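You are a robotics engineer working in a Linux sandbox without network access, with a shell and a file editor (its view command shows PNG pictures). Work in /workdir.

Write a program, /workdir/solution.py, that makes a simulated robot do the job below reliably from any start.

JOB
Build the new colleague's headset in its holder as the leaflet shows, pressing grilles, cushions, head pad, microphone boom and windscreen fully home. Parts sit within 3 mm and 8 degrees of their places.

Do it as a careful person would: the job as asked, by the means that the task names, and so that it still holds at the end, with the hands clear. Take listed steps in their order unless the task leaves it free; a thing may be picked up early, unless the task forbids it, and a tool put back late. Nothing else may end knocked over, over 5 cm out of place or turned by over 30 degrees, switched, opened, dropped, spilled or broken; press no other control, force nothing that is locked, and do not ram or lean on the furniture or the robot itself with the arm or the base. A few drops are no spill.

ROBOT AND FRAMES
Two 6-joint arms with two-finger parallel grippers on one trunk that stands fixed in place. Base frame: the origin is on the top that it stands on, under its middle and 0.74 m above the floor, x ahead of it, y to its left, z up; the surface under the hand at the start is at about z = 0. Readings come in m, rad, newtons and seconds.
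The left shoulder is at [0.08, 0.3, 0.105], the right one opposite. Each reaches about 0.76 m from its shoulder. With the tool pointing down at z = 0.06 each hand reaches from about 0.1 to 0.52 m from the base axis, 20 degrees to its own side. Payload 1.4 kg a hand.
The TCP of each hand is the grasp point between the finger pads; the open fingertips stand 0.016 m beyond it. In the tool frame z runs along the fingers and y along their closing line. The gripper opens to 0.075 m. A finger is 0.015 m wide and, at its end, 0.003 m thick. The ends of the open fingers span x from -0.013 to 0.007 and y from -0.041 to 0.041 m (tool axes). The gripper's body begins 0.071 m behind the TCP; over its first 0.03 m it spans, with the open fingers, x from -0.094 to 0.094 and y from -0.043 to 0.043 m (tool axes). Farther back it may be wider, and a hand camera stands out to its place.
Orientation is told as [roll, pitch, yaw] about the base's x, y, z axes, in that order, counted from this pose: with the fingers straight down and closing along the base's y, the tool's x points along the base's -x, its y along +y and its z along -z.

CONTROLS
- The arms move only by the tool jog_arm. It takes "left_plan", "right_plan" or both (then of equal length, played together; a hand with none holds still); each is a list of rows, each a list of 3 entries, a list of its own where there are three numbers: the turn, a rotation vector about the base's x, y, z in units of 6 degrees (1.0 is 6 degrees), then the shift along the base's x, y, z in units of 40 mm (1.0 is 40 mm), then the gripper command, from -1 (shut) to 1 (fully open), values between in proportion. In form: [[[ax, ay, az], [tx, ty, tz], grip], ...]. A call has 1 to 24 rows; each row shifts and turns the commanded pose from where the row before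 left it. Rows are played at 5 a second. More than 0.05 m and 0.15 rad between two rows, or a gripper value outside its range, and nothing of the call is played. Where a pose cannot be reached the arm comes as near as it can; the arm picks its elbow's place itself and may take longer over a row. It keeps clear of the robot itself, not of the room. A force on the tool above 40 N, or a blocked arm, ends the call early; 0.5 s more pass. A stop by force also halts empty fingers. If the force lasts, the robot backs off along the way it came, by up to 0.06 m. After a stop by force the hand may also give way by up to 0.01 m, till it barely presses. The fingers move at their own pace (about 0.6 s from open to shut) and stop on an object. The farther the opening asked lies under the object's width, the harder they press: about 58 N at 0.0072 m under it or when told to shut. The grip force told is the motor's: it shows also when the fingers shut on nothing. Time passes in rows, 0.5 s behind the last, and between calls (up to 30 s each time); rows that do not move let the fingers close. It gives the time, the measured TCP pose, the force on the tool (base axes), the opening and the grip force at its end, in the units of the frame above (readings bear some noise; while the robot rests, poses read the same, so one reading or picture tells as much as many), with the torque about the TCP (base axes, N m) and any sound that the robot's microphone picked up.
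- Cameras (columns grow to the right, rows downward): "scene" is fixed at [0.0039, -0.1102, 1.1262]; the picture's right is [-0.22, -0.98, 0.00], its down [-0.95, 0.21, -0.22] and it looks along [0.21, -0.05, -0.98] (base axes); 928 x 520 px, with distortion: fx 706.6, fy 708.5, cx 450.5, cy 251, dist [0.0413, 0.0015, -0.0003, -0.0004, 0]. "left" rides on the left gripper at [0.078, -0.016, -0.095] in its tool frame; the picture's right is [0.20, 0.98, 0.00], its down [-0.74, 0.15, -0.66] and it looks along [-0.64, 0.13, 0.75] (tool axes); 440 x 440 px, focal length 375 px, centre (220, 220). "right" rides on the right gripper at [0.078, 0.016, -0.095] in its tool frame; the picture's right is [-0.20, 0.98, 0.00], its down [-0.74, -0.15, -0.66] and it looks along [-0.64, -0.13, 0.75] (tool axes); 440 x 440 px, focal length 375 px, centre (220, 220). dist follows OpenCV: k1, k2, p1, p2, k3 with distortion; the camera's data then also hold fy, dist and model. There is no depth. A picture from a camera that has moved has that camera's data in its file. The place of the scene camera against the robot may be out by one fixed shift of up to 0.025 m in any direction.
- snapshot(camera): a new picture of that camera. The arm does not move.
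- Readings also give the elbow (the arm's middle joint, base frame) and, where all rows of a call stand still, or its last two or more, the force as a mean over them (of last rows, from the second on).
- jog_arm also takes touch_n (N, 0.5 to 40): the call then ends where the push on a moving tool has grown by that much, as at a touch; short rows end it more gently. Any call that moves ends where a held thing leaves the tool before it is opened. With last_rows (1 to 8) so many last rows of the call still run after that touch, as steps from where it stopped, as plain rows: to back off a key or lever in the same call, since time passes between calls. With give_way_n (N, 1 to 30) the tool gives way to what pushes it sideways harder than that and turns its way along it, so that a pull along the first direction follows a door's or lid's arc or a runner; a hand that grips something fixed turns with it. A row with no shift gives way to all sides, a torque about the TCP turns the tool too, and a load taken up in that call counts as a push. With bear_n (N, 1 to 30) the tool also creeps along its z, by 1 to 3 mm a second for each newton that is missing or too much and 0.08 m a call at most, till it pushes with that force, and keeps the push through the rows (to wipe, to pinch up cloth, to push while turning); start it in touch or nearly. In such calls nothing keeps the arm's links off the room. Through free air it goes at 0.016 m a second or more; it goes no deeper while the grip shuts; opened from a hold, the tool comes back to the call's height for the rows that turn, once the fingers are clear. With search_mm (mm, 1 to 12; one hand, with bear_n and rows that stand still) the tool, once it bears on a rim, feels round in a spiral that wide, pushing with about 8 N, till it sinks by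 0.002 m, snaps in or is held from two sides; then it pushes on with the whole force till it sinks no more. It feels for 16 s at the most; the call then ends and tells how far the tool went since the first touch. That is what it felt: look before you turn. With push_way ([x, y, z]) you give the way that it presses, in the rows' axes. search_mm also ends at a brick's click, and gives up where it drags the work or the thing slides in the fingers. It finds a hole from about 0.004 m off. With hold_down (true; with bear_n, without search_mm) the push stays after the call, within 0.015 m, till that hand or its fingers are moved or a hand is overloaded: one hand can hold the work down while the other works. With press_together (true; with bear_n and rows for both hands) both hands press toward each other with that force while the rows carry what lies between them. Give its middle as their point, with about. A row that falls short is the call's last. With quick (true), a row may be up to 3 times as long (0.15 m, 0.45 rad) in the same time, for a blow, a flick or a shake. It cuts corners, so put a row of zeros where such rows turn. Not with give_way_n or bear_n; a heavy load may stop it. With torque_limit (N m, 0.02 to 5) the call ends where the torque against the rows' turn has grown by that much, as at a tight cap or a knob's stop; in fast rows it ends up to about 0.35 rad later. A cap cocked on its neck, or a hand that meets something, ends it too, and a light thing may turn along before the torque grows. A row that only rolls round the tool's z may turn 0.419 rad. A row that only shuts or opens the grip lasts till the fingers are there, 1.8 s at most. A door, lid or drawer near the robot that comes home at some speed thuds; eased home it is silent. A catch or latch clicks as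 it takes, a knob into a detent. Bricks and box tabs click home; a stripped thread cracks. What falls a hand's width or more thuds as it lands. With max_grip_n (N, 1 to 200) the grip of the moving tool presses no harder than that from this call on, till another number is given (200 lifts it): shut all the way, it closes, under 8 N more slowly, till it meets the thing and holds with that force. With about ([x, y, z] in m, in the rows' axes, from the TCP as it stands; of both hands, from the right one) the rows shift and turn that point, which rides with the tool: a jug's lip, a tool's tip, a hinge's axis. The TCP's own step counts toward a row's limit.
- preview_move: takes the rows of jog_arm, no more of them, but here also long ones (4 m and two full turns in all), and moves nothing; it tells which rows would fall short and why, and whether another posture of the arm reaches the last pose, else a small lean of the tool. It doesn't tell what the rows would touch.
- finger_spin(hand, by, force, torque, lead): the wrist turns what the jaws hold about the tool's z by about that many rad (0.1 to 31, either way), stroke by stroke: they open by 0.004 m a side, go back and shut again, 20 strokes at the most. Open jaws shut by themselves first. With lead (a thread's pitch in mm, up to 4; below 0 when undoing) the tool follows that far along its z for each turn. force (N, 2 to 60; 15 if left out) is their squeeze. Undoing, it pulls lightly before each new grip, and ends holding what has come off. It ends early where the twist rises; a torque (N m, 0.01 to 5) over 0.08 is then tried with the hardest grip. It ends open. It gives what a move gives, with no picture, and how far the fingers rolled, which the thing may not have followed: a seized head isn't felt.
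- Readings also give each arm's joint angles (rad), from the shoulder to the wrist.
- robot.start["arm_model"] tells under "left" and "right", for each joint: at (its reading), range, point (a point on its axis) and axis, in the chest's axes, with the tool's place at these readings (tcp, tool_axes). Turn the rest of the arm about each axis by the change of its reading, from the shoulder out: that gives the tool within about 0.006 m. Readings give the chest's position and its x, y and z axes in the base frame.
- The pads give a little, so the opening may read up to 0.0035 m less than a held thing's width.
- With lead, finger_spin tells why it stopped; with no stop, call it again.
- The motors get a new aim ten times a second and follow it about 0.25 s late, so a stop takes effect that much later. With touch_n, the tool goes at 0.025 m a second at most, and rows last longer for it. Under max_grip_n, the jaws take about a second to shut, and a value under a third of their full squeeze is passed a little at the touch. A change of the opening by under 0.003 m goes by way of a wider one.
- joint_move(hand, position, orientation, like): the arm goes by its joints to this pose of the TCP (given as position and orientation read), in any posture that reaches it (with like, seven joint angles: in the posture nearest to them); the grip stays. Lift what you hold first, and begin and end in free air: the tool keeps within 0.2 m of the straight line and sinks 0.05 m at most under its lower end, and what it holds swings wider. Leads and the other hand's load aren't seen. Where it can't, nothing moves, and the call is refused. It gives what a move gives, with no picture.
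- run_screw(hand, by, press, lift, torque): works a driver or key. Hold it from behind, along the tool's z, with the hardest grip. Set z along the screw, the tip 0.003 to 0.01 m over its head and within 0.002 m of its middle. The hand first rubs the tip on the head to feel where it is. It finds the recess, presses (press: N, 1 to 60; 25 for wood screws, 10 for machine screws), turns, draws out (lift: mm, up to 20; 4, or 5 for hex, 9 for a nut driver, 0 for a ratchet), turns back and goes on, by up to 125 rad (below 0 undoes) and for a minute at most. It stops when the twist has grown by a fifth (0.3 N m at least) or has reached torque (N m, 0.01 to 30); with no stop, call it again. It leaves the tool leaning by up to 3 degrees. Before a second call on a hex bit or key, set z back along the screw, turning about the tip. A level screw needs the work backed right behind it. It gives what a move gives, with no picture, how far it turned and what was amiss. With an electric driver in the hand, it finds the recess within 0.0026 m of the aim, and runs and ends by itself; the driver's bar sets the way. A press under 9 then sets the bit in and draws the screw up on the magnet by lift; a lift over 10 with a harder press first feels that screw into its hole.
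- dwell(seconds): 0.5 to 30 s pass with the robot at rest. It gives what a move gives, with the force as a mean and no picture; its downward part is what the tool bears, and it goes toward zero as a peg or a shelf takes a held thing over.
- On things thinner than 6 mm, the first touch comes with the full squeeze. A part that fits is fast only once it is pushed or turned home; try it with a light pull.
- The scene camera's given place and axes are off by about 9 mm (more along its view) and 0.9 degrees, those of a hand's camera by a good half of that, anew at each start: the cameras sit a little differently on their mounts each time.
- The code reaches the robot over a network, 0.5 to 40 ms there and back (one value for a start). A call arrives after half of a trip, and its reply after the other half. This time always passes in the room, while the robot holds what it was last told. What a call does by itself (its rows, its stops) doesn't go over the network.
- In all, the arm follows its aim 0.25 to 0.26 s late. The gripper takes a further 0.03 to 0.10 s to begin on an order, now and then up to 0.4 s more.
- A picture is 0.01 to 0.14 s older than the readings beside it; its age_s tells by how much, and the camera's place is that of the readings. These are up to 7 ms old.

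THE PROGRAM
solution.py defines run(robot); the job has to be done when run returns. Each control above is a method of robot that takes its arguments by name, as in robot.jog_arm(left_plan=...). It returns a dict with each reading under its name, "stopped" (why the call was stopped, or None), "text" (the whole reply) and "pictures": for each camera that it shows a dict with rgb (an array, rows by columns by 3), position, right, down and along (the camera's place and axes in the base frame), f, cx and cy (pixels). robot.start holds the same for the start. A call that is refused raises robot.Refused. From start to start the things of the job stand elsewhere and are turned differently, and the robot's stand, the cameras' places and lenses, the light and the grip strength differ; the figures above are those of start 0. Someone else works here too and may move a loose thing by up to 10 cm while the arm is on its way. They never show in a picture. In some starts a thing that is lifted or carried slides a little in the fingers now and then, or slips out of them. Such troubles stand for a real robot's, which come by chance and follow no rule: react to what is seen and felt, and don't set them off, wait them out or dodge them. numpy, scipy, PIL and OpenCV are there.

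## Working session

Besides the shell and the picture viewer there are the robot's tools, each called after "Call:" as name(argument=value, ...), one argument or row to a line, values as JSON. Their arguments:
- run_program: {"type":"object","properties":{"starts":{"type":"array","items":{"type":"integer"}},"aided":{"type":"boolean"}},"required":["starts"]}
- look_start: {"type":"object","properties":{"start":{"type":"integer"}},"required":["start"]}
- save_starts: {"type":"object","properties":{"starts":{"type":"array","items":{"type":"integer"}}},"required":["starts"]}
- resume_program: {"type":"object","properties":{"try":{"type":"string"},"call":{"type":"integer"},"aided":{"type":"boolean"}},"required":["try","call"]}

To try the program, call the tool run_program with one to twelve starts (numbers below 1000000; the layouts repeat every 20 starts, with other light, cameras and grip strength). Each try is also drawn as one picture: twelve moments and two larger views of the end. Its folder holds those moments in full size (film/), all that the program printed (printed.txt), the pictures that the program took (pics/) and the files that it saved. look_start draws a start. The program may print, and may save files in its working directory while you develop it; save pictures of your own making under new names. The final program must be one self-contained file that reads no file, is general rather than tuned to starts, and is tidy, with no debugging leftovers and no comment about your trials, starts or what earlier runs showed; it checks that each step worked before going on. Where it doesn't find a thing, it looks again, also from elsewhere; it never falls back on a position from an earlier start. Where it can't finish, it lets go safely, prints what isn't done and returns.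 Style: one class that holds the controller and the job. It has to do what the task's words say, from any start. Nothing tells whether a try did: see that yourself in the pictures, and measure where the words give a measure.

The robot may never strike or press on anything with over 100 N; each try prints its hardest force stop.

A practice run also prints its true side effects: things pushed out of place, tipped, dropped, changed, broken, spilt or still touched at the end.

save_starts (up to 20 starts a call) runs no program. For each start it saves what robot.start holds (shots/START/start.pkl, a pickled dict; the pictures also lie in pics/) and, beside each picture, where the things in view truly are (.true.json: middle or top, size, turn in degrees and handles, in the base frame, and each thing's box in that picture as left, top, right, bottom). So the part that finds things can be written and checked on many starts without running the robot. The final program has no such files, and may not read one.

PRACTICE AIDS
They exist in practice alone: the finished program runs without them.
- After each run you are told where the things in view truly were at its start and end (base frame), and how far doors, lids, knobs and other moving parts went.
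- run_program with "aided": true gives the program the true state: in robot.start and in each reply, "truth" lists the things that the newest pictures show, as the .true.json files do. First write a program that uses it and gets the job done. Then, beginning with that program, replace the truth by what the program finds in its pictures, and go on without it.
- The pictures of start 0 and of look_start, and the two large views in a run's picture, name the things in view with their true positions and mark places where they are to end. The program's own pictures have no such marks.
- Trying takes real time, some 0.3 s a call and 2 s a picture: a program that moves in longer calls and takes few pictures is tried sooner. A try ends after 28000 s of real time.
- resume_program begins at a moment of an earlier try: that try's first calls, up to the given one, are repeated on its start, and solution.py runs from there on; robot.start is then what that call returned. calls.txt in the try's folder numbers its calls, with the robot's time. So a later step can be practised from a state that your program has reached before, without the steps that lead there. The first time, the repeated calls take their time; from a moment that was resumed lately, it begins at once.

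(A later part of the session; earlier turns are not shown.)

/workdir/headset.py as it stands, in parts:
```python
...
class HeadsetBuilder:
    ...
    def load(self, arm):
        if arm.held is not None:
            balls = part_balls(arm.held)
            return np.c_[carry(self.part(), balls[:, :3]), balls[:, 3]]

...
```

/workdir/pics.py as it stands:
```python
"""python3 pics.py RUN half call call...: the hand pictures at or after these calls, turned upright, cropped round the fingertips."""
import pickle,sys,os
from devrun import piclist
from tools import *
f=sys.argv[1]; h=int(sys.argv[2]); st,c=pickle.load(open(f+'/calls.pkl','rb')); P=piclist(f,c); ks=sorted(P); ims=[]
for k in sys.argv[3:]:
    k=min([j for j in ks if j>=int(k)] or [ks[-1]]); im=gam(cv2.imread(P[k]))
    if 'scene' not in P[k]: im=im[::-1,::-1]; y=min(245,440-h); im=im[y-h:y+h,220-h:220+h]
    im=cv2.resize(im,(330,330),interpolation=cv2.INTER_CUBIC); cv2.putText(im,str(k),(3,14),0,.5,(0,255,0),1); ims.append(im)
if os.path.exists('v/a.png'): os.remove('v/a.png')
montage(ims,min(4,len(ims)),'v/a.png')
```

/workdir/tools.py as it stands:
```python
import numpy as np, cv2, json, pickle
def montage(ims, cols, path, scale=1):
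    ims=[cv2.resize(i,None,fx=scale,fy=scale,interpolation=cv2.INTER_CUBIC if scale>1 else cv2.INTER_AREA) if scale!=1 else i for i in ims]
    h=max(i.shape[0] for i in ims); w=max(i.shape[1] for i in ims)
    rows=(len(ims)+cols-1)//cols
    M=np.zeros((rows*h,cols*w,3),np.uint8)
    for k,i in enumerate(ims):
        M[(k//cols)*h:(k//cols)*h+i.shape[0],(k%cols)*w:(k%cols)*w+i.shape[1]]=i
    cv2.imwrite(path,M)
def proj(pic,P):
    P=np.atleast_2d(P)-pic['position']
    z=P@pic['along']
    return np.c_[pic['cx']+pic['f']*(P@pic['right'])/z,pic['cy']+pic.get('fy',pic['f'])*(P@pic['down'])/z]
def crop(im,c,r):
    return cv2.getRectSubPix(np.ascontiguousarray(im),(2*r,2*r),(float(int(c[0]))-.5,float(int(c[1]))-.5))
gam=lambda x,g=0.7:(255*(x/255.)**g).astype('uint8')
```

```bash
cd /workdir; grep -v "learn see_held ok\|learn see_holder ok" runs/027_start5/trace.txt | cut -c1-130 | tail -50
```

```text
[64] < pick True
[64] STATE s0_64
[64] > mount left radio board
[66]   work True [ 1.4 -0.  23.3 -0.3  0.7 -2.5] w 10.9
[66] > line_up left radio board
[68]   work True [ 0.4  0.1  7.5  0.6 -4.7 -3.5] w 10.9
[70]   work True [-0.5 -0.2  6.3  2.6 -2.2 -3.5] w 10.9
[70] < line_up True
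[70] > push_home left radio board
[71]   press 0 F [-0.2 -0.3  4.7] 
[72]   learn see_held NO sup 0.28 n 36 surp 0 [-0.   0.  -0.   3.1  0.7 -0.2]
[72]   work True [  0.4   2.6   5.3 -64.7   0.7   3.7] w 10.9
[73]   press 3 F [ 0.  -0.4 10.2] 
[74]   learn see_held NO sup 0.02 n 20 surp 0 [-0.   0.   0.  -0.   0.1 -0.5]
[74]   learn see_holder NO sup 0.50 n 453 surp 3 [ 0.  -1.1 -0.7  1.8 -0.5  0.9]
[74]   work True [ 0.5  3.3  7.4 -9.1 -8.1  2.1] w 10.9
[74] < push_home False
[77]   learn see_held NO sup 0.06 n 16 surp 0 [ 0.  -0.   0.   2.6  0.5  0. ]
[77]   work True [   0.4   -2.8   10.4 -100.2   -3.5   14.9] w 10.9
[77] > line_up left radio board
[79]   learn see_held NO sup 0.14 n 29 surp 0 [ 0.  -0.  -0.   1.   0.1  0.1]
[79]   work True [   0.3    0.3    8.6 -177.2   -7.     3.2] w 10.9
[81]   learn see_held NO sup 0.24 n 16 surp 0 [ 0.  -0.1  0.   3.6  0.6  0.1]
[81]   work True [  -0.2    2.    10.4 -150.6    4.   -12.8] w 10.9
[83]   learn see_holder NO sup 0.48 n 405 surp 4 [-0.6 -0.7 -1.2  1.7 -2.8  1.3]
[83]   work True [  2.9   5.8  12.7 -32.6 -21.8 -14.8] w 10.9
[85]   learn see_held NO sup 0.27 n 14 surp 0 [ 0.   0.  -0.1 -1.   0.2  0.7]
[85]   work True [   0.1    4.5   12.5 -110.9   -6.8   -5.2] w 10.9
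[87]   learn see_held NO sup 0.02 n 12 surp 0 [-0.   0.   0.   0.2 -0.  -0.1]
[87]   learn see_held NO sup 0.00 n 0 surp 0 [ -0.2   1.3   0.4 -27.4  -4.4  -3.6]
[87]   work False [  1.    4.3  13.7 -12.3 -12.9  -9.3] w 10.9
[87] < line_up False
[90]   learn see_held NO sup 0.39 n 12 surp 0 [ 0.  -0.1 -0.  -1.5 -0.1  1.6]
[90]   learn see_holder NO sup 0.43 n 528 surp 2 [-0.5  0.7 -0.2 -1.  -1.9 -1.1]
[90]   work True [ 0.2  2.6 16.2  4.2 -1.3 -0.3] w 10.9
[90] > line_up left radio board
[92]   learn see_held NO sup 0.03 n 13 surp 0 [ 0.  -0.1  0.1  5.8  0.8  0.6]
[92]   learn see_held NO sup 0.09 n 14 surp 0 [ 0.1 -0.8  0.2 16.4  2.2  0.9]
[92]   work False [ 0.4  2.4 15.5 21.8 -7.8 -2.4] w 10.9
[92] < line_up False
[95]   learn see_held NO sup 0.00 n 0 surp 0 [ -0.1   0.4   0.1 -17.4  -2.6  -1.5]
[95]   learn see_held NO sup 0.00 n 0 surp 0 [ -0.1   0.4   0.  -16.1  -2.2  -1.8]
[95]   work False [-1.   2.  16.7  8.   1.4  3.4] w 10.9
[98]   learn see_held NO sup 0.37 n 13 surp 0 [-0.   0.2  0.  -7.4 -1.1 -0.8]
[98]   learn see_holder NO sup 0.33 n 444 surp 1 [-0.3  0.2 -0.8 -0.3 -4.8 -0.7]
[98]   learn see_holder NO sup 0.34 n 435 surp 1 [-0.2  0.2 -1.1 -0.3 -6.7 -0.7]
[98]   work False [-0.3  1.  16.8  2.8 -0.1  1.1] w 10.9
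[100] < mount False
[100] > put_down left
[100] > put_down left
```

```bash
cd /workdir && grep -n "DROP\|CUT" runs/027_*/trace.txt | cut -c1-230 | head -30; grep -v "learn see_held ok\|learn see_holder ok" runs/027_start17/trace.txt | cut -c1-130 | awk '/carry_out battery/{f=1} f' | head -60
```

```text
runs/027_start0/trace.txt:251:[191]   PLAY CUT None [('left hand out of reach, approached as far as the arm can', 'row 4 (row 4: joint 4 at its end (1 is at the shoulder); short by 0.008 m and 0.0 rad)')]
runs/027_start0/trace.txt:307:[235]   PLAY CUT None [('left hand out of reach, approached as far as the arm can', "row 1 (row 1: the arm would meet the robot's body; short by 0.007 m and 0.035 rad)")]
runs/027_start17/trace.txt:378:[300]   DROP battery stopped in row 15 (right hand): the held thing left the tool; the commanded pose is now the measured one w 0.0 [ 0.345 -0.135  0.078] inH [0.014 0.016 0.078] 
runs/027_start17/trace.txt:380:[301]   PLAY CUT None [('right hand out of reach, approached as far as the arm can', 'row 4 (row 4: joint 4 at its end (1 is at the shoulder); short by 0.007 m and 0.0 rad)')]
runs/027_start17/trace.txt:434:[345]   PLAY CUT None [('right hand out of reach, approached as far as the arm can', "row 15 (row 15: the arm would meet the robot's body; short by 0.008 m and 0.017 rad)")]
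runs/027_start4/trace.txt:95:[76]   PLAY CUT None [('right hand out of reach, approached as far as the arm can', "row 3 (row 3: the arm would meet the robot's body; short by 0.005 m and 0.0 rad)")]
runs/027_start4/trace.txt:97:[78]   PLAY CUT None [('right hand out of reach, approached as far as the arm can', "row 1 (row 1: the arm would meet the robot's body; short by 0.014 m and 0.017 rad)")]
runs/027_start4/trace.txt:99:[80]   PLAY CUT None [('right hand out of reach, approached as far as the arm can', "row 1 (row 1: the arm would meet the robot's body; short by 0.016 m and 0.017 rad)")]
runs/027_start4/trace.txt:100:[81]   PLAY CUT None [('right hand out of reach, approached as far as the arm can', "row 1 (row 1: the arm would meet the robot's body; short by 0.022 m and 0.035 rad)")]
runs/027_start4/trace.txt:101:[82]   PLAY CUT None [('right hand out of reach, approached as far as the arm can', "row 1 (row 1: the arm would meet the robot's body; short by 0.019 m and 0.035 rad)")]
runs/027_start4/trace.txt:102:[83]   PLAY CUT None [('right hand out of reach, approached as far as the arm can', "row 1 (row 1: the arm would meet the robot's body; short by 0.021 m and 0.035 rad)")]
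runs/027_start4/trace.txt:139:[120]   PLAY CUT None [('right hand out of reach, approached as far as the arm can', "row 3 (row 3: the arm would meet the robot's body; short by 0.003 m and 0.0 rad)")]
runs/027_start4/trace.txt:141:[122]   PLAY CUT None [('right hand out of reach, approached as far as the arm can', "row 1 (row 1: the arm would meet the robot's body; short by 0.008 m and 0.017 rad)")]
runs/027_start4/trace.txt:143:[124]   PLAY CUT None [('right hand out of reach, approached as far as the arm can', "row 1 (row 1: the arm would meet the robot's body; short by 0.009 m and 0.017 rad)")]
runs/027_start4/trace.txt:144:[125]   PLAY CUT None [('right hand out of reach, approached as far as the arm can', "row 1 (row 1: the arm would meet the robot's body; short by 0.019 m and 0.052 rad)")]
runs/027_start4/trace.txt:145:[126]   PLAY CUT None [('right hand out of reach, approached as far as the arm can', "row 1 (row 1: the arm would meet the robot's body; short by 0.018 m and 0.052 rad)")]
runs/027_start4/trace.txt:146:[127]   PLAY CUT None [('right hand out of reach, approached as far as the arm can', "row 1 (row 1: the arm would meet the robot's body; short by 0.018 m and 0.052 rad)")]
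runs/027_start4/trace.txt:152:[141]   PLAY CUT None [('right hand out of reach, approached as far as the arm can', "row 2 (row 2: the arm would meet the robot's body; short by 0.008 m and 0.0 rad)")]
runs/027_start4/trace.txt:154:[143]   PLAY CUT None [('right hand out of reach, approached as far as the arm can', "row 2 (row 2: the arm would meet the robot's body; short by 0.008 m and 0.0 rad)")]
runs/027_start4/trace.txt:155:[144]   PLAY CUT None [('right hand out of reach, approached as far as the arm can', "row 1 (row 1: the arm would meet the robot's body; short by 0.009 m and 0.052 rad)")]
runs/027_start4/trace.txt:156:[145]   PLAY CUT None [('right hand out of reach, approached as far as the arm can', "row 1 (row 1: the arm would meet the robot's body; short by 0.008 m and 0.052 rad)")]
runs/027_start4/trace.txt:157:[146]   PLAY CUT None [('right hand out of reach, approached as far as the arm can', "row 1 (row 1: the arm would meet the robot's body; short by 0.009 m and 0.052 rad)")]
[164] > carry_out battery
[164] > pick right battery
[166] < pick False
[166] > glance 
[168] < glance None
[168] > search 
[168] > glance 
[172] < glance None
[172] < search None
[172] > search 
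[172] > glance 
[176] < glance None
[176] < search None
[176] > search 
[176] > glance 
[178] < glance None
[178] < search None
[178] > search 
[178] > glance 
[181] < glance None
[181] < search None
[181] > search 
[181] > glance 
[183] < glance None
[183] < search None
[183] > search 
[183] > glance 
[187] < glance None
[187] < search None
[187] > search 
[187] > glance 
[191] < glance None
[191] < search None
[191] > search 
[191] > glance 
[193] < glance None
[193] < search None
[193] > search 
[193] > glance 
[195] < glance None
[195] < search None
[195] > search 
[195] > glance 
[198] < glance None
[198] < search None
[198] > search 
[198] > glance 
[200] < glance None
[200] < search None
[200] > search 
[200] > glance 
[202] < glance None
[202] < search None
[202] > search 
[202] > glance 
[205] < glance None
[205] < search None
[205] > search 
[205] > glance 
[208] < glance None
```

```bash
cd /workdir && python3 pics.py runs/027_start5 110 64 68 70 72 74 77 81 90
```

```text
(no output)
```

View /workdir/v/a.png

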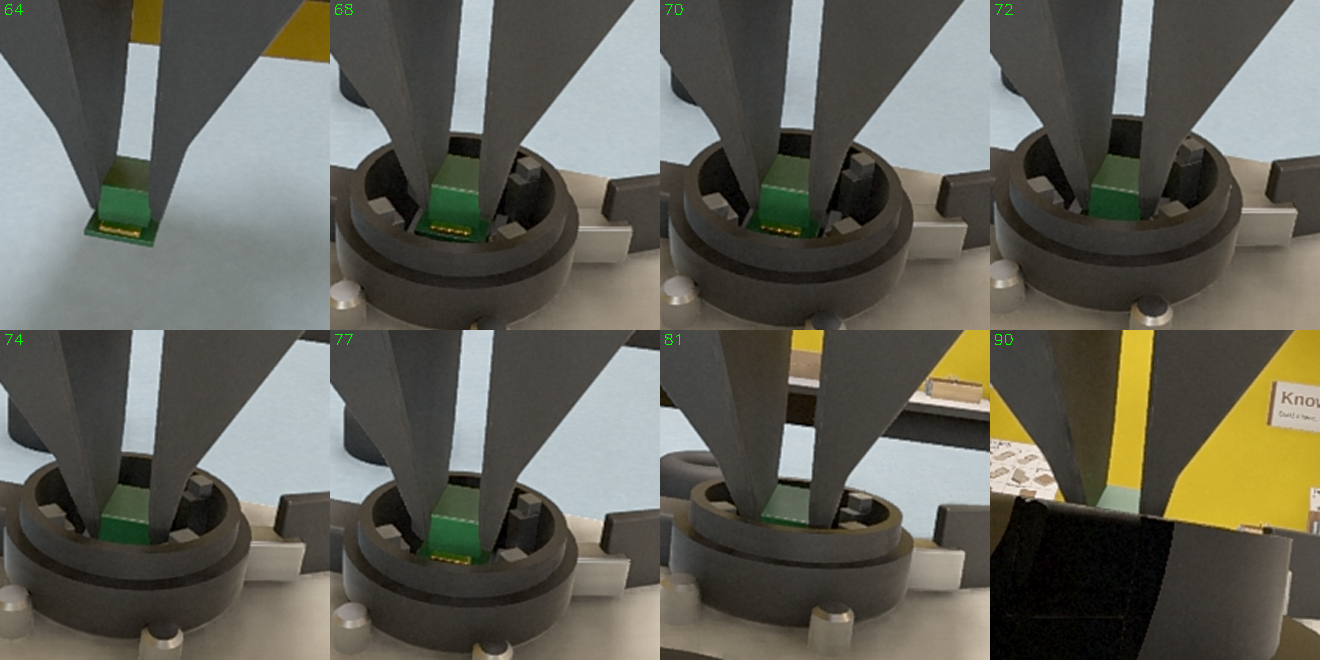

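```bash
cd /workdir && cat > tr.sh <<'EOF'
#!/bin/sh
# tr.sh RUN first last : compact trace
awk -v a=${2:-0} -v z=${3:-99999} '{n=substr($1,2)+0} n>=a&&n<=z' runs/$1/trace.txt | grep -v "learn see_held ok\|learn see_holder ok\|< glance\|< search\|> search\|STATE\|> line_up\|> push_home\|< line_up True\|> check" | sed 's/  */ /g; s/hand out of reach, approached as far as the arm can//' | cut -c1-150 | awk '/> glance/{g=g" "$1; next} {if(g!=""){print "glance" g; g=""} print} END{if(g!="")print "glance" g}'
EOF
chmod +x tr.sh; ./tr.sh 027_start17 0 400
```

```text
[3] > calibrate right
[5] learn see_fingers ok sup 0.86 n 218 surp 3 [ 7.3 -2.6 -2.6 6.7 1. -4.2]
[5] learn see_holder NO sup 0.06 n 1076 surp 0 [-0.3 0.4 0.2 -1.6 -9. 17.5]
[5] learn see_holder NO sup 0.08 n 1100 surp 1 [ -2.9 4.6 2.4 -35.2 -4.7 -0.5]
[7] learn see_fingers ok sup 0.63 n 252 surp 0 [ 0. 0. 0. -0.5 0.5 0. ]
[10] learn see_fingers ok sup 0.65 n 239 surp 0 [ 0. -0. 0.1 0.5 -0.1 -0.2]
[12] learn see_fingers ok sup 0.61 n 218 surp 0 [-0. 0. 0. 0.2 -0.2 -0.3]
[12] < calibrate True
[12] > carry_out radio board
glance [12]
[12] > calibrate left
[16] learn see_fingers ok sup 0.74 n 214 surp 8 [ -1. 3. -13.5 1.6 -1.4 2.9]
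[16] learn see_holder NO sup 0.13 n 796 surp 1 [ -1.8 -1.6 -1.4 13.8 -24.7 16.4]
[16] learn see_holder NO sup 0.29 n 788 surp 2 [ -4.8 -6.6 -5.3 25.5 -7.5 -27.9]
[18] learn see_fingers ok sup 0.66 n 233 surp 0 [-0.1 0. 0. -0.7 1.2 -0.2]
[21] learn see_fingers ok sup 0.60 n 247 surp 0 [-0. 0. 0.1 0.2 -0.2 0.4]
[23] learn see_fingers ok sup 0.85 n 212 surp 1 [ 0. -0. -0.2 0.2 -0.1 0.1]
[23] < calibrate True
[25] > pick right radio board
[33] learn see_part ok sup 0.73 n 108 surp 0 [-0.5 0.5 -0.7 1.5 -4.2 4.7]
[35] learn see_part ok sup 0.72 n 113 surp 0 [ 0.2 -0.6 -0.9 0.7 -1.3 0.7]
[42] < pick True
[42] > mount right radio board
[44] work True [-2.4 3.4 16.3 1.9 16.6 13.2] w 15.0
[46] work True [-0.5 -0.9 5.8 -3.5 5.3 -5.6] w 15.0
[48] work True [-0. -2.4 4.7 -5.5 8.2 6.2] w 15.0
[50] work True [-0.6 -2.6 6.3 1.5 -1.6 -2.1] w 15.0
[52] work True [-0.7 -1.1 5.3 1.9 -2.4 5.8] w 15.0
[54] work True [ 0.5 -0.2 5.3 1.9 -6.3 6.8] w 15.0
[55] press 0 F [-0.6 0.4 6.6] 
[56] work True [ 0.6 -0.3 4.7 0.8 -13.4 -2.3] w 15.0
[57] press 3 F [-1.5 0. 8.7] 
[58] work True [ 0.7 -0.4 4.6 -5.3 -14.4 -1.8] w 14.9
[58] < push_home False
[61] work True [ 1.2 1.3 15. -3.1 -3.4 2.5] w 15.0
[63] work True [ 1.2 1.6 6.5 -3.1 -0.1 1.8] w 15.0
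[65] work True [ -0.3 -0.9 5. -8.1 -1.6 -12.3] w 15.0
[67] work True [ 0. -1.3 4.6 -8.7 2.3 -3. ] w 15.0
[69] work True [-0.6 -1. 5. -0.9 -4.2 -3.4] w 15.0
[71] work True [-0.2 -1. 4.6 3.7 1. 5.2] w 15.0
[72] press 0 F [-0.7 0.9 6. ] 
[73] work True [ 0.7 -2. 4.1 -12.5 -10.4 1.2] w 14.9
[74] press 3 F [0.1 0.8 9.4] 
[75] work True [ 0.7 -2. 4. -17.3 -14.3 1.4] w 14.9
[75] < push_home False
[78] work True [ 0.3 -1.1 12.5 -3.8 -3.4 -4.8] w 15.0
[80] work True [-1.3 -0.9 5.1 -2.1 0.4 -0.5] w 15.0
[82] work True [-0.5 -0.6 4.8 3.3 2.1 -0.1] w 15.0
[83] press 0 F [-0.5 1.2 5.7] 
[84] work True [ 0.4 -1.6 4. -12.8 -7. -1.9] w 15.0
[85] press 3 F [-0.7 0.7 8.3] 
[86] work True [ 0.6 -1.6 3.7 -13.5 -5.3 6.2] w 15.0
[86] < push_home False
[89] work True [ -0.7 -0.2 13.5 -10.4 7.9 2.2] w 15.0
[91] work True [-1.3 -1.8 5.4 4.1 5.2 -0.8] w 15.0
[93] work True [-1.4 -1.8 5.3 6.6 7.3 -1. ] w 15.0
[95] work True [-1. -1.7 5.3 6.5 6.9 -2.5] w 14.9
[97] work True [-0.7 -1.7 5.2 8.6 6.1 -1.5] w 14.9
[99] work True [-1.1 -0.5 4.6 6.7 9.5 4.5] w 14.9
[101] work True [-1. -0.6 4.6 6.5 7.1 -0.9] w 15.0
[102] press 0 F [-0.6 1.2 5.5] 
[103] work True [ 0.3 -1.7 3.9 -17.4 -3.8 6.6] w 14.9
[104] press 3 F [-0.4 0.6 8.9] 
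[105] work True [ 0.2 -1.7 3.6 -12.1 -5.3 0.5] w 15.0
[105] < push_home False
[108] work True [-1.7 0.4 15.3 -2.8 5.1 -0.6] w 15.0
[110] work True [-2.1 -1.6 8.7 -5. 1.5 0.2] w 15.0
[112] work True [-2. -1.6 8.5 -8.2 1.2 0.7] w 15.0
[114] work True [-0.2 -0.1 4.2 1. 0.1 -1.5] w 15.0
[115] press 0 F [-1.2 1. 8. ] 
[116] work True [ 0.2 -0.3 3.7 0.2 -4.7 -0.2] w 15.0
[117] press 3 F [-1.5 0.5 9.3] 
[118] work True [ 0.4 -0.5 3.4 -3.1 -7.1 1.7] w 14.9
[118] < push_home False
[120] < mount False
[120] > put_down right
[125] press 2 F [ 0.3 -0.2 2.6] 
[128] < put_down None
[128] > pick right radio board
[132] learn see_part ok sup 0.70 n 107 surp 0 [ 0.2 0.3 -0.5 1.4 4.5 -8.2]
[134] learn see_part ok sup 0.69 n 109 surp 0 [0.2 0.4 0.1 1.3 0.2 1.6]
[141] < pick True
[141] > mount right radio board
[143] work True [ 1.6 1.5 16.2 -8.5 3.6 3.3] w 11.2
[145] work True [ 1.5 1. 10. 11.3 -9.1 -19.9] w 11.2
[147] work True [ -0.3 -0.5 2.6 -1.9 6. -23.5] w 11.2
[149] work True [ -0.5 -0.5 2.7 -6.1 -0.8 -13. ] w 11.2
[151] work True [ -0.6 -1.2 2.9 -13.6 -7.7 -7.6] w 11.2
[153] work True [ -0.6 -1.5 3.1 -16.2 -8.9 -4.4] w 11.2
[155] work True [ -0.6 -0.7 4. -9.9 -12.9 1.3] w 11.2
[157] press 0 F [-0.5 0.1 2.1] 
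[158] work True [ 0.4 0.1 1.5 -6.8 -4.5 -2.6] w 11.2
[159] press 3 F [ 0.7 -1.5 7.2] 
[160] work True [ 0.3 -0. 1.3 -13.1 -6.1 1. ] w 11.2
[160] < push_home True
[164] learn see_holder NO sup 0.09 n 661 surp 1 [-0.2 1.1 0.5 -0.6 -0.9 1.9]
[164] learn see_holder NO sup 0.09 n 660 surp 1 [-0.3 1.2 0.5 -0.4 -1.1 2.5]
[164] < check True
[164] < mount True
[164] < carry_out None
[164] > carry_out battery
[164] > pick right battery
[166] < pick False
glance [166] [168] [172] [176] [178] [181] [183] [187] [191] [193] [195] [198] [200] [202] [205] [208] [212] [215] [218] [221] [224]
[227] > pick right battery
[229] < pick False
glance [229]
[231] > pick right battery
[233] < pick False
glance [233]
[235] > pick right battery
[239] learn see_part ok sup 0.71 n 64 surp 0 [ 0.6 -0.2 0. -0.3 -2.5 1.4]
[241] learn see_part ok sup 0.78 n 69 surp 0 [ 0. -0.2 0.1 -0.1 -0.3 -0.2]
[245] < pick True
[245] > mount right battery
[247] learn see_holder NO sup 0.00 n 461 surp 0 [ 0. -0.1 -0. 0. 0.1 -0.1]
[247] learn see_holder NO sup 0.02 n 461 surp 3 [-3.4 0.7 0.7 0.2 -8.1 4.4]
[247] work False [ 0.8 -2. 21.5 -1.5 -2.9 4.1] w 12.1
[250] learn see_holder NO sup 0.01 n 438 surp 0 [-0.3 -0.4 -0.3 0.4 -0.4 -0.4]
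[250] learn see_holder NO sup 0.03 n 431 surp 3 [-2. 2.5 1.7 -1.3 -5.8 7. ]
[250] work False [ 0.6 0.4 15.3 -2. -0.6 6.3] w 12.1
[253] learn see_holder NO sup 0.01 n 438 surp 0 [-0.7 0.1 0.1 0.1 -1.6 0.9]
[253] learn see_holder NO sup 0.02 n 438 surp 2 [-2.9 0.5 0.5 0.2 -6.7 4.7]
[253] work False [ 0.5 -0.2 15.4 -4.7 -0.3 1.9] w 12.1
[256] learn see_holder NO sup 0.01 n 438 surp 0 [-0.6 -0.2 -0. 0.2 -1.2 0.5]
[256] learn see_holder NO sup 0.03 n 427 surp 2 [-2. 2.7 1.9 -1.1 -5.9 7.4]
[256] work False [ 1.1 0.2 15. -3.5 -3.9 2.7] w 12.1
[259] learn see_holder NO sup 0.01 n 437 surp 0 [-0.5 -0.5 -0.3 0.3 -0.7 -0. ]
[259] learn see_holder NO sup 0.03 n 432 surp 2 [-2.3 2.9 2. -1.1 -6.6 8.2]
[259] work False [ 0.1 0.5 14.7 -4.7 0.2 3.3] w 12.1
[261] < mount False
[261] > put_down right
[266] press 2 F [0.7 1.1 6.5] 
[269] < put_down None
[269] > pick right battery
[273] learn see_part ok sup 0.67 n 63 surp 0 [ 0.1 0.3 -0.5 -0.7 0.3 -0. ]
[275] learn see_part ok sup 0.67 n 69 surp 0 [-0.2 0.2 -0. -0.4 -2.2 2.8]
[282] < pick True
[282] > mount right battery
[285] learn see_holder NO sup 0.02 n 456 surp 0 [-1.4 -0.5 -0.1 0.5 -2.5 1.9]
[285] learn see_holder NO sup 0.02 n 459 surp 0 [-1. -0.6 -0.3 0.4 -1.5 1. ]
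[285] work False [-1.5 1. 15.8 0.9 11.5 8.3] w 12.1
[288] learn see_holder NO sup 0.01 n 460 surp 0 [-1.2 -0.4 -0.1 0.4 -1.8 1.3]
[288] learn see_holder NO sup 0.03 n 451 surp 2 [-4.5 -0.6 -0.2 1. -7.9 9. ]
[288] work False [ 0.2 0.9 14.1 -4.5 0.7 1.3] w 12.1
[291] learn see_holder NO sup 0.01 n 457 surp 0 [-1.1 -0.7 -0.3 0.4 -1.9 1.7]
[291] learn see_holder NO sup 0.02 n 461 surp 3 [-5.1 -0.7 -0.2 1.1 -8.8 10.5]
[291] work False [-0.3 1.2 14.7 0.9 -2. 0.8] w 12.1
[294] learn see_holder NO sup 0.01 n 460 surp 0 [-0.8 0.4 0.3 0.1 -1.8 2.2]
[294] learn see_holder NO sup 0.02 n 444 surp 2 [-4.4 2.1 1.5 0.4 -8.8 12.2]
[294] work False [ 0.3 0.2 16.2 1.5 0.1 9.9] w 12.1
[297] learn see_holder NO sup 0.01 n 461 surp 0 [-1. -0.8 -0.4 0.4 -1.6 1.4]
[297] learn see_holder NO sup 0.02 n 466 surp 2 [-4.7 -0.9 -0.3 1.1 -8. 9.9]
[297] work False [-1. 1.4 14.5 -0.1 5. 5.4] w 12.1
[299] < mount False
[299] > put_down right
[300] DROP battery stopped in row 15 (right hand): the held thing left the tool; the commanded pose is now the measured one w 0.0 [ 0.345 -0.135 0.078
[300] > follow_drop right
[301] PLAY CUT None [('right ', 'row 4 (row 4: joint 4 at its end (1 is at the shoulder); short by 0.007 m and 0.0 rad)')]
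[301] < follow_drop None
glance [301] [303] [305] [309] [314] [317] [320] [323] [326] [329] [332] [335] [337] [341]
[345] PLAY CUT None [('right ', "row 15 (row 15: the arm would meet the robot's body; short by 0.008 m and 0.017 rad)")]
glance [347] [350] [353] [356] [359] [362] [366] [370] [373] [376] [379] [384] [388] [392] [396]
```

View /workdir/runs/027_start17/film.png

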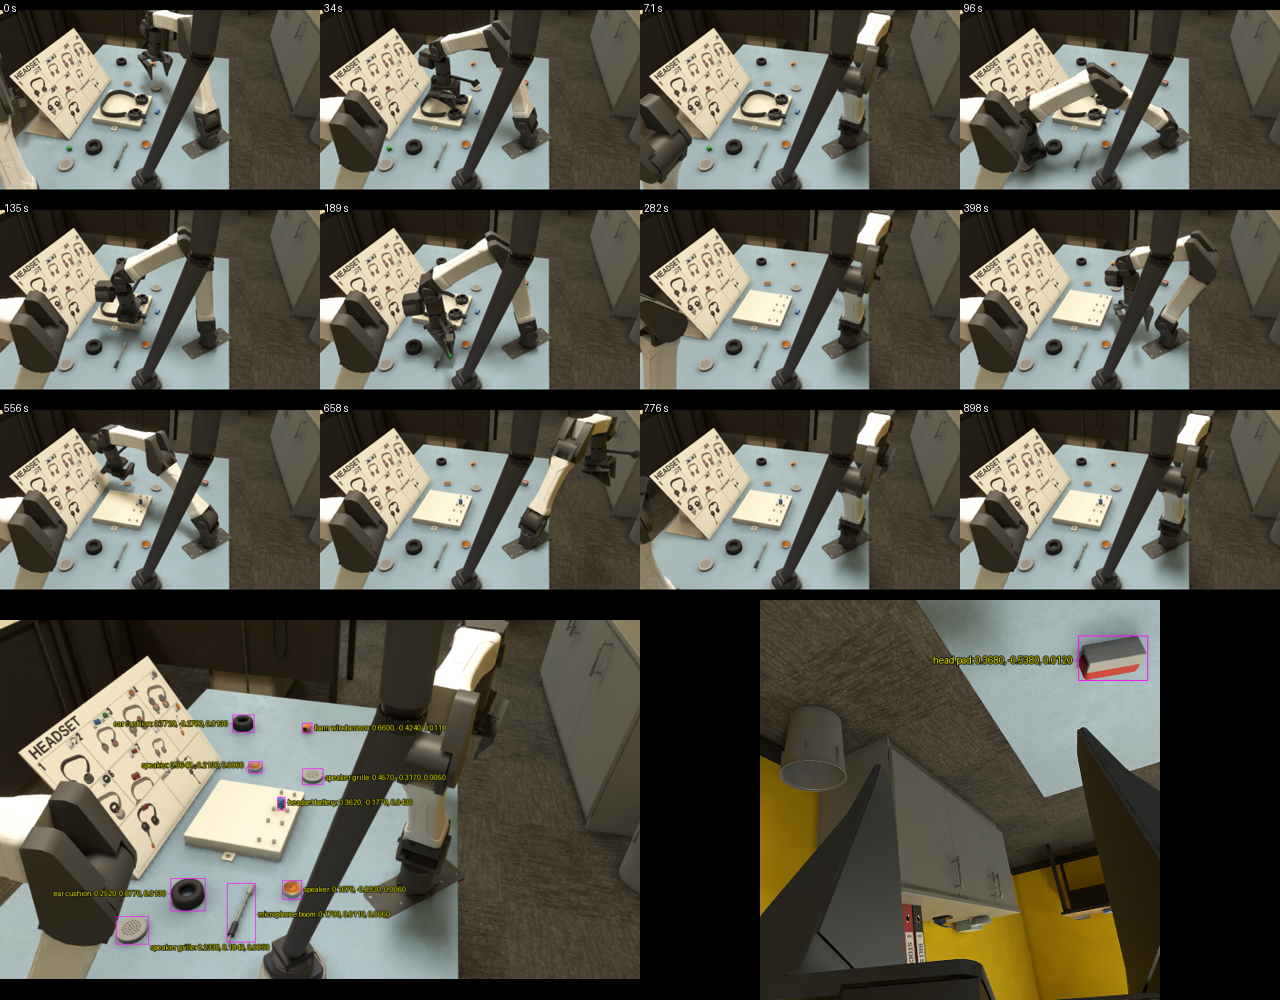

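```bash
cd /workdir && python3 - <<'EOF'
import pickle,numpy as np
np.set_printoptions(precision=4,suppress=True,linewidth=200)
st,c=pickle.load(open('runs/027_start17/calls.pkl','rb'))
for i in range(158,166):
    n,k,r=c[i]; rows=k.get('right_plan',[])
    print(i+1,n,len(rows),rows and round((rows[0][2]+1)*37.5,1),r['t'],r['right_position'],r['right_orientation'],'w',r['right_gripper_width'],r['right_ft_force'],r.get('heard',''))
EOF
python3 pics.py runs/027_start17 130 44 56 141 147 160 164 166 168; ./tr.sh 027_start6 | grep -n "NO\|carry_out\|DROP" | head -12
```

```text
159 jog_arm 4 0.0 207.2 [0.3037, -0.1224, 0.0535] [-0.002, 0.263, -0.707] w 0.0112 [0.7, -1.5, 7.2] 
3:[5] learn see_holder NO sup 0.21 n 1102 surp 0 [ -1.2 2.6 -2.2 -13.8 -9.6 -5.3]
8:[12] > carry_out radio board
12:[16] learn see_holder NO sup 0.31 n 750 surp 1 [ 5.3 -0.8 1.7 -6.9 22.3 11.4]
15:[21] learn see_holder NO sup 0.21 n 831 surp 6 [ 0.3 1.8 0.1 -14.4 -2.1 7. ]
35:[68] learn see_holder NO sup 0.04 n 535 surp 0 [-0.2 0.2 0.1 -0.2 -0.2 -0.3]
36:[68] learn see_holder NO sup 0.05 n 531 surp 2 [ 1. 1.4 1.2 -0.7 3.5 -3.2]
39:[68] < carry_out None
40:[68] > carry_out battery
52:[173] learn see_holder NO sup 0.02 n 452 surp 1 [-0.8 1. 0.7 -0.5 -2.3 2.5]
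53:[173] learn see_holder NO sup 0.03 n 451 surp 1 [-1.3 1.3 0.7 -0.6 -2.9 3.5]
55:[176] learn see_holder NO sup 0.02 n 440 surp 1 [-1.5 0.1 0.1 0.2 -3.1 1.5]
56:[176] learn see_holder NO sup 0.02 n 440 surp 0 [-1.5 0. 0.1 0.2 -3.1 1.9]Traceback (most recent call last):
  File "<stdin>", line 6, in <module>
KeyError: 't'
```

View /workdir/v/a.png

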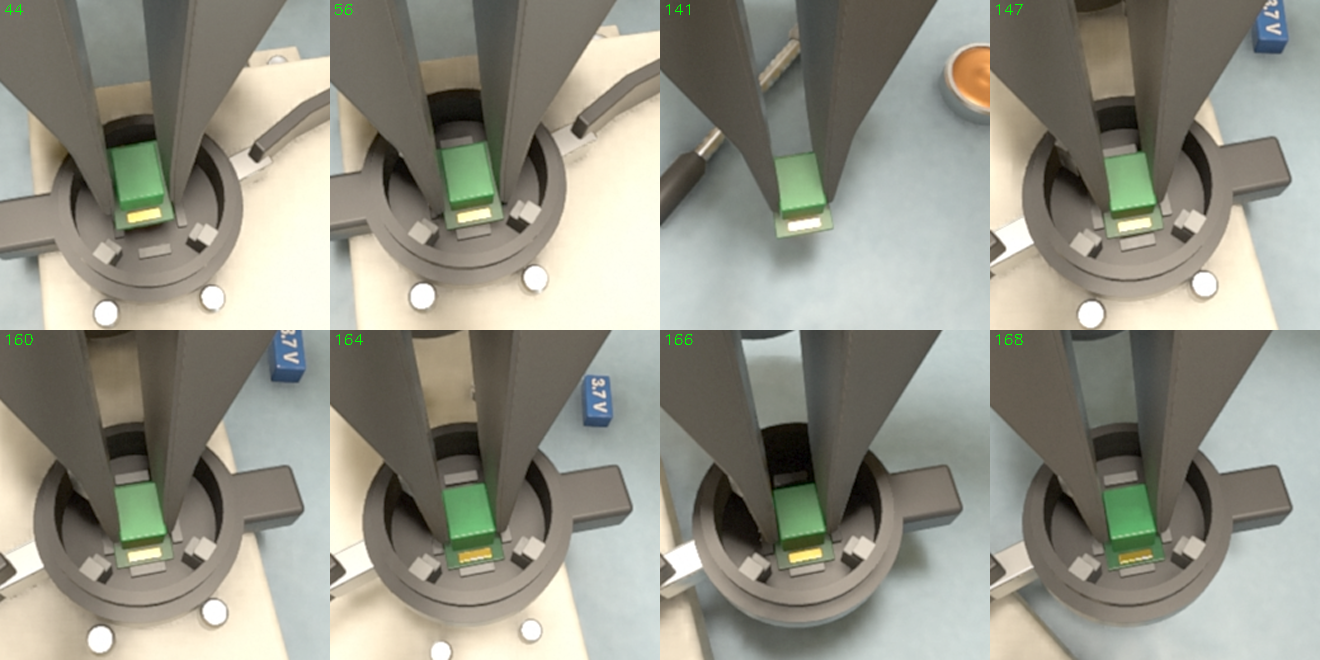

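```bash
cd /workdir && cat > calls.py <<'EOF'
import pickle,numpy as np,sys
st,c=pickle.load(open('runs/%s/calls.pkl'%sys.argv[1],'rb'))
for i in range(int(sys.argv[2])-1,int(sys.argv[3])):
    n,k,r=c[i]
    if n!='jog_arm': continue
    h='right' if 'right_plan' in k else 'left'; rows=k[h+'_plan']
    print(i+1,h[0],len(rows),'cmd %.1f'%((rows[0][2]+1)*37.5),r['t'],r[h+'_position'],r[h+'_orientation'],'w',r[h+'_gripper_width'],r[h+'_gripper_force'],r[h+'_ft_force'],r.get('heard',''))
EOF
python3 calls.py 027_start17 157 169; python3 calls.py 027_start6 61 70; python3 calls.py 027_start0 50 66 | tail -6
```

```text
157 r 4 cmd 0.0 205.8 [0.3037, -0.1221, 0.054] [-0.002, 0.265, -0.711] w 0.0112 25.9 [-0.5, 0.1, 2.1] 
159 r 4 cmd 0.0 207.2 [0.3037, -0.1224, 0.0535] [-0.002, 0.263, -0.707] w 0.0112 25.6 [0.7, -1.5, 7.2] 
161 r 3 cmd 0.0 208.4 [0.3031, -0.1224, 0.0544] [-0.002, 0.267, -0.708] w 0.0112 25.8 [-1.2, 0.1, 0.8] 
162 r 3 cmd 19.0 214.3 [0.3028, -0.1221, 0.0546] [-0.004, 0.267, -0.708] w 0.0128 0.1 [-1.2, -0.1, 1.7] 
163 r 5 cmd 19.0 215.9 [0.3035, -0.1225, 0.0917] [-0.009, 0.266, -0.71] w 0.0128 0.0 [-0.5, -0.6, -1.8] 
165 r 7 cmd 35.0 218.2 [0.2998, -0.2212, 0.0607] [-0.006, 0.003, -0.916] w 0.0131 0.0 [0.3, -0.4, 3.6] 
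167 r 8 cmd 75.0 222.1 [0.3024, -0.2291, 0.0721] [-0.023, 0.327, -1.337] w 0.0132 0.0 [-1.2, 0.3, -1.2] 
169 r 15 cmd 75.0 227.2 [0.1683, -0.4699, 0.1965] [-0.007, -0.44, -1.002] w 0.0133 0.1 [0.6, 0.3, -0.7] 
61 r 5 cmd 0.0 133.6 [0.303, -0.1195, 0.0576] [-0.029, -0.031, 2.327] w 0.0148 31.7 [1.0, 0.3, -0.3] 
63 r 4 cmd 0.0 135.0 [0.3023, -0.1191, 0.0531] [-0.032, -0.021, 2.318] w 0.0148 31.6 [0.1, -0.5, 2.6] 
65 r 3 cmd 0.0 136.2 [0.3023, -0.1192, 0.0535] [-0.032, -0.019, 2.318] w 0.0148 31.3 [-1.2, -0.5, 0.7] 
66 r 3 cmd 19.0 137.3 [0.302, -0.1189, 0.0536] [-0.031, -0.021, 2.313] w 0.0179 0.0 [-0.6, -0.1, 1.4] 
67 r 5 cmd 19.0 138.8 [0.3001, -0.1211, 0.0918] [-0.021, -0.025, 2.314] w 0.0176 0.1 [0.0, -0.4, -0.9] 
69 r 21 cmd 35.0 144.1 [0.2538, -0.297, 0.0602] [0.016, -0.049, 0.615] w 0.019 0.0 [0.7, 0.4, -0.6] 
55 l 4 cmd 0.0 95.9 [0.2735, -0.0543, 0.0732] [0.026, -0.047, -1.572] w 0.0112 26.0 [-0.6, 1.6, -1.0] 
57 l 2 cmd 0.0 96.9 [0.2732, -0.0537, 0.0616] [0.022, -0.043, -1.571] w 0.0112 26.2 [1.1, 0.2, 0.2] 
59 l 5 cmd 0.0 98.5 [0.2743, -0.0538, 0.06] [0.027, -0.042, -1.573] w 0.0112 26.6 [1.0, -2.1, 3.0] 
61 l 5 cmd 0.0 100.0 [0.2739, -0.0524, 0.061] [0.027, -0.042, -1.573] w 0.0112 26.0 [0.5, -0.3, -0.2] 
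63 l 5 cmd 0.0 101.6 [0.2741, -0.0526, 0.0598] [0.031, -0.04, -1.574] w 0.0112 26.0 [-0.1, -1.1, 2.7] 
65 l 5 cmd 0.0 103.2 [0.2737, -0.0525, 0.0607] [0.03, -0.042, -1.567] w 0.0112 26.3 [-0.9, 0.5, -0.4] 
```

```bash
cd /workdir && ./tr.sh 027_start9 60 | grep -v "see_part ok\|see_fingers" | head -48 | cut -c1-90; for s in 0 4; do awk '/> mount/{k=$4 $5} /work True/{w[k]=w[k]" "$NF} END{for(k in w){n=split(w[k],a," "); printf "%s %s %s; ",k,a[1],a[n]}; print ""}' runs/027_start$s/trace.txt; done
```

```text
[65] < pick True
[65] > mount left battery
[68] work True [ 0.1 -2.4 19.8 1.8 -2.6 -2.2] w 12.0
[70] learn see_held NO sup 0.13 n 30 surp 0 [ 0. -0.1 0.1 5.1 1.1 0.4]
[70] work True [ -0.5 1.9 8.7 -30. -1.1 3.2] w 12.0
[72] learn see_held NO sup 0.10 n 21 surp 0 [-0. -0.1 -0.1 -4.2 -0.9 2. ]
[72] work True [-0.8 1.4 2.3 8.5 6.3 14.4] w 12.0
[74] work True [ -0.3 0.2 2. -63.6 -6.1 23.9] w 12.0
[76] learn see_held NO sup 0.06 n 23 surp 0 [ 0. -0.1 0. 6.2 1.3 0.7]
[76] work True [ -2.3 -0.1 2.9 -41.4 4.6 2.3] w 12.0
[78] learn see_held NO sup 0.15 n 27 surp 0 [ 0. -0. -0. 2.5 0.1 0. ]
[78] work True [ -0.8 1.1 8.9 -99.3 -3.8 -3.1] w 12.0
[80] learn see_held NO sup 0.17 n 18 surp 0 [ 0. 0.2 -0.2 -9.3 -0.3 1.2]
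[80] work True [ -2.2 1.6 6. 74.1 12.8 -13. ] w 12.0
[82] press 0 F [-0.6 -0.7 4.1] 
[83] learn see_held NO sup 0.33 n 20 surp 0 [ 0. -0. -0.1 -1.8 -0.6 -1.2]
[83] work True [-2.4 2.2 3.7 -8.7 3.2 0.4] w 12.0
[84] press 3 F [-1.2 0.2 8.8] 
[85] work True [-2.2 1.7 3.8 -8.8 -1. 3.4] w 12.0
[85] < push_home False
[88] learn see_held NO sup 0.37 n 21 surp 0 [-0. -0. -0.3 0.6 6.9 0.6]
[88] work True [ -0.3 -0.7 13.6 102.9 -5. -2. ] w 12.0
[90] learn see_held NO sup 0.03 n 25 surp 0 [-0. -0. 0.1 -0.6 -0.1 -0.5]
[90] work True [ -0.4 1.1 9.2 -125.5 -4.9 6. ] w 12.0
[92] learn see_held NO sup 0.24 n 13 surp 0 [-0. 0.1 -0.1 -5.2 -0.7 0.8]
[92] work True [ -1.1 -0.8 6.5 101.8 -1. -14.2] w 12.0
[94] learn see_held NO sup 0.12 n 20 surp 0 [-0. 0. 0. -1.2 -0.1 -1. ]
[94] work True [ -0.4 0.1 6.4 207.5 -9.9 17.4] w 12.0
[96] learn see_held NO sup 0.06 n 25 surp 0 [ 0. -0. -0. 0. -0. 0.4]
[96] work True [ -1.6 -1.5 10.3 -60.2 1.1 19.6] w 12.0
[98] work True [ 0.4 2.3 9.9 -13.1 14.7 2.8] w 12.0
[100] work True [ 1.3 2.1 10. -3.4 9.9 -0.7] w 12.0
[102] press 0 F [-0.2 -0.5 9.5] 
[103] work True [ 1.5 2.4 10.1 19.2 0.8 -9.8] w 12.0
[104] press 3 F [-1.1 0.5 10.1] 
[105] work True [ 1.4 2.5 10. 15.3 -9.7 -5.2] w 12.0
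[105] < push_home False
[108] learn see_held NO sup 0.01 n 13 surp 0 [-0. 0. -0. -0.1 -0. 0. ]
[108] work True [ 0.6 -2.5 10.8 -92.2 -3. 1.7] w 12.0
[110] learn see_held NO sup 0.27 n 17 surp 0 [ 0. -0.1 0. 6.4 1. -0.1]
[110] work True [ -0.1 -1.2 10.1 -198.8 -3.3 10.5] w 12.0
[112] learn see_held NO sup 0.13 n 13 surp 0 [-0. 0. -0. -1.6 -0.1 0.5]
[112] learn see_holder NO sup 0.45 n 384 surp 2 [-0.2 -0.4 -0.7 0.5 -2.3 2.6]
[112] work True [ 3. 1.1 14. -5.8 -12.4 -30.8] w 12.0
[114] learn see_holder NO sup 0.44 n 368 surp 1 [-0.1 -0.4 -0.3 0.7 0.3 1. ]
[114] work True [ 3. 1.2 14. 0.2 -16.4 -14.3] w 12.0
[116] learn see_holder NO sup 0.43 n 355 surp 1 [ 0.7 -0.3 0.4 0.1 1.1 2.1]
[116] work True [ 2.9 1.1 14.1 11.3 -20.2 -7.7] w 12.0
rightgrille 49.8 50.1; leftspeaker 34.2 34.2; rightcushion 57.1 57.1; rightbattery 12.0 12.0; righthead 22.7 22.7; leftradio 11.2 11.2; leftcushion 56.3 56.3; rightwindscreen 20.7 20.7; rightmicrophone 10.1 10.1; rightspeaker 34.4 34.4; 
rightgrille 49.8 49.8; rightcushion 56.8 56.5; leftmicrophone 10.2 10.2; rightbattery 12.2 12.2; righthead 22.6 22.6; rightradio 15.0 15.0; rightwindscreen 20.8 20.8; rightmicrophone 10.2 10.2; rightspeaker 34.6 34.6; 
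```

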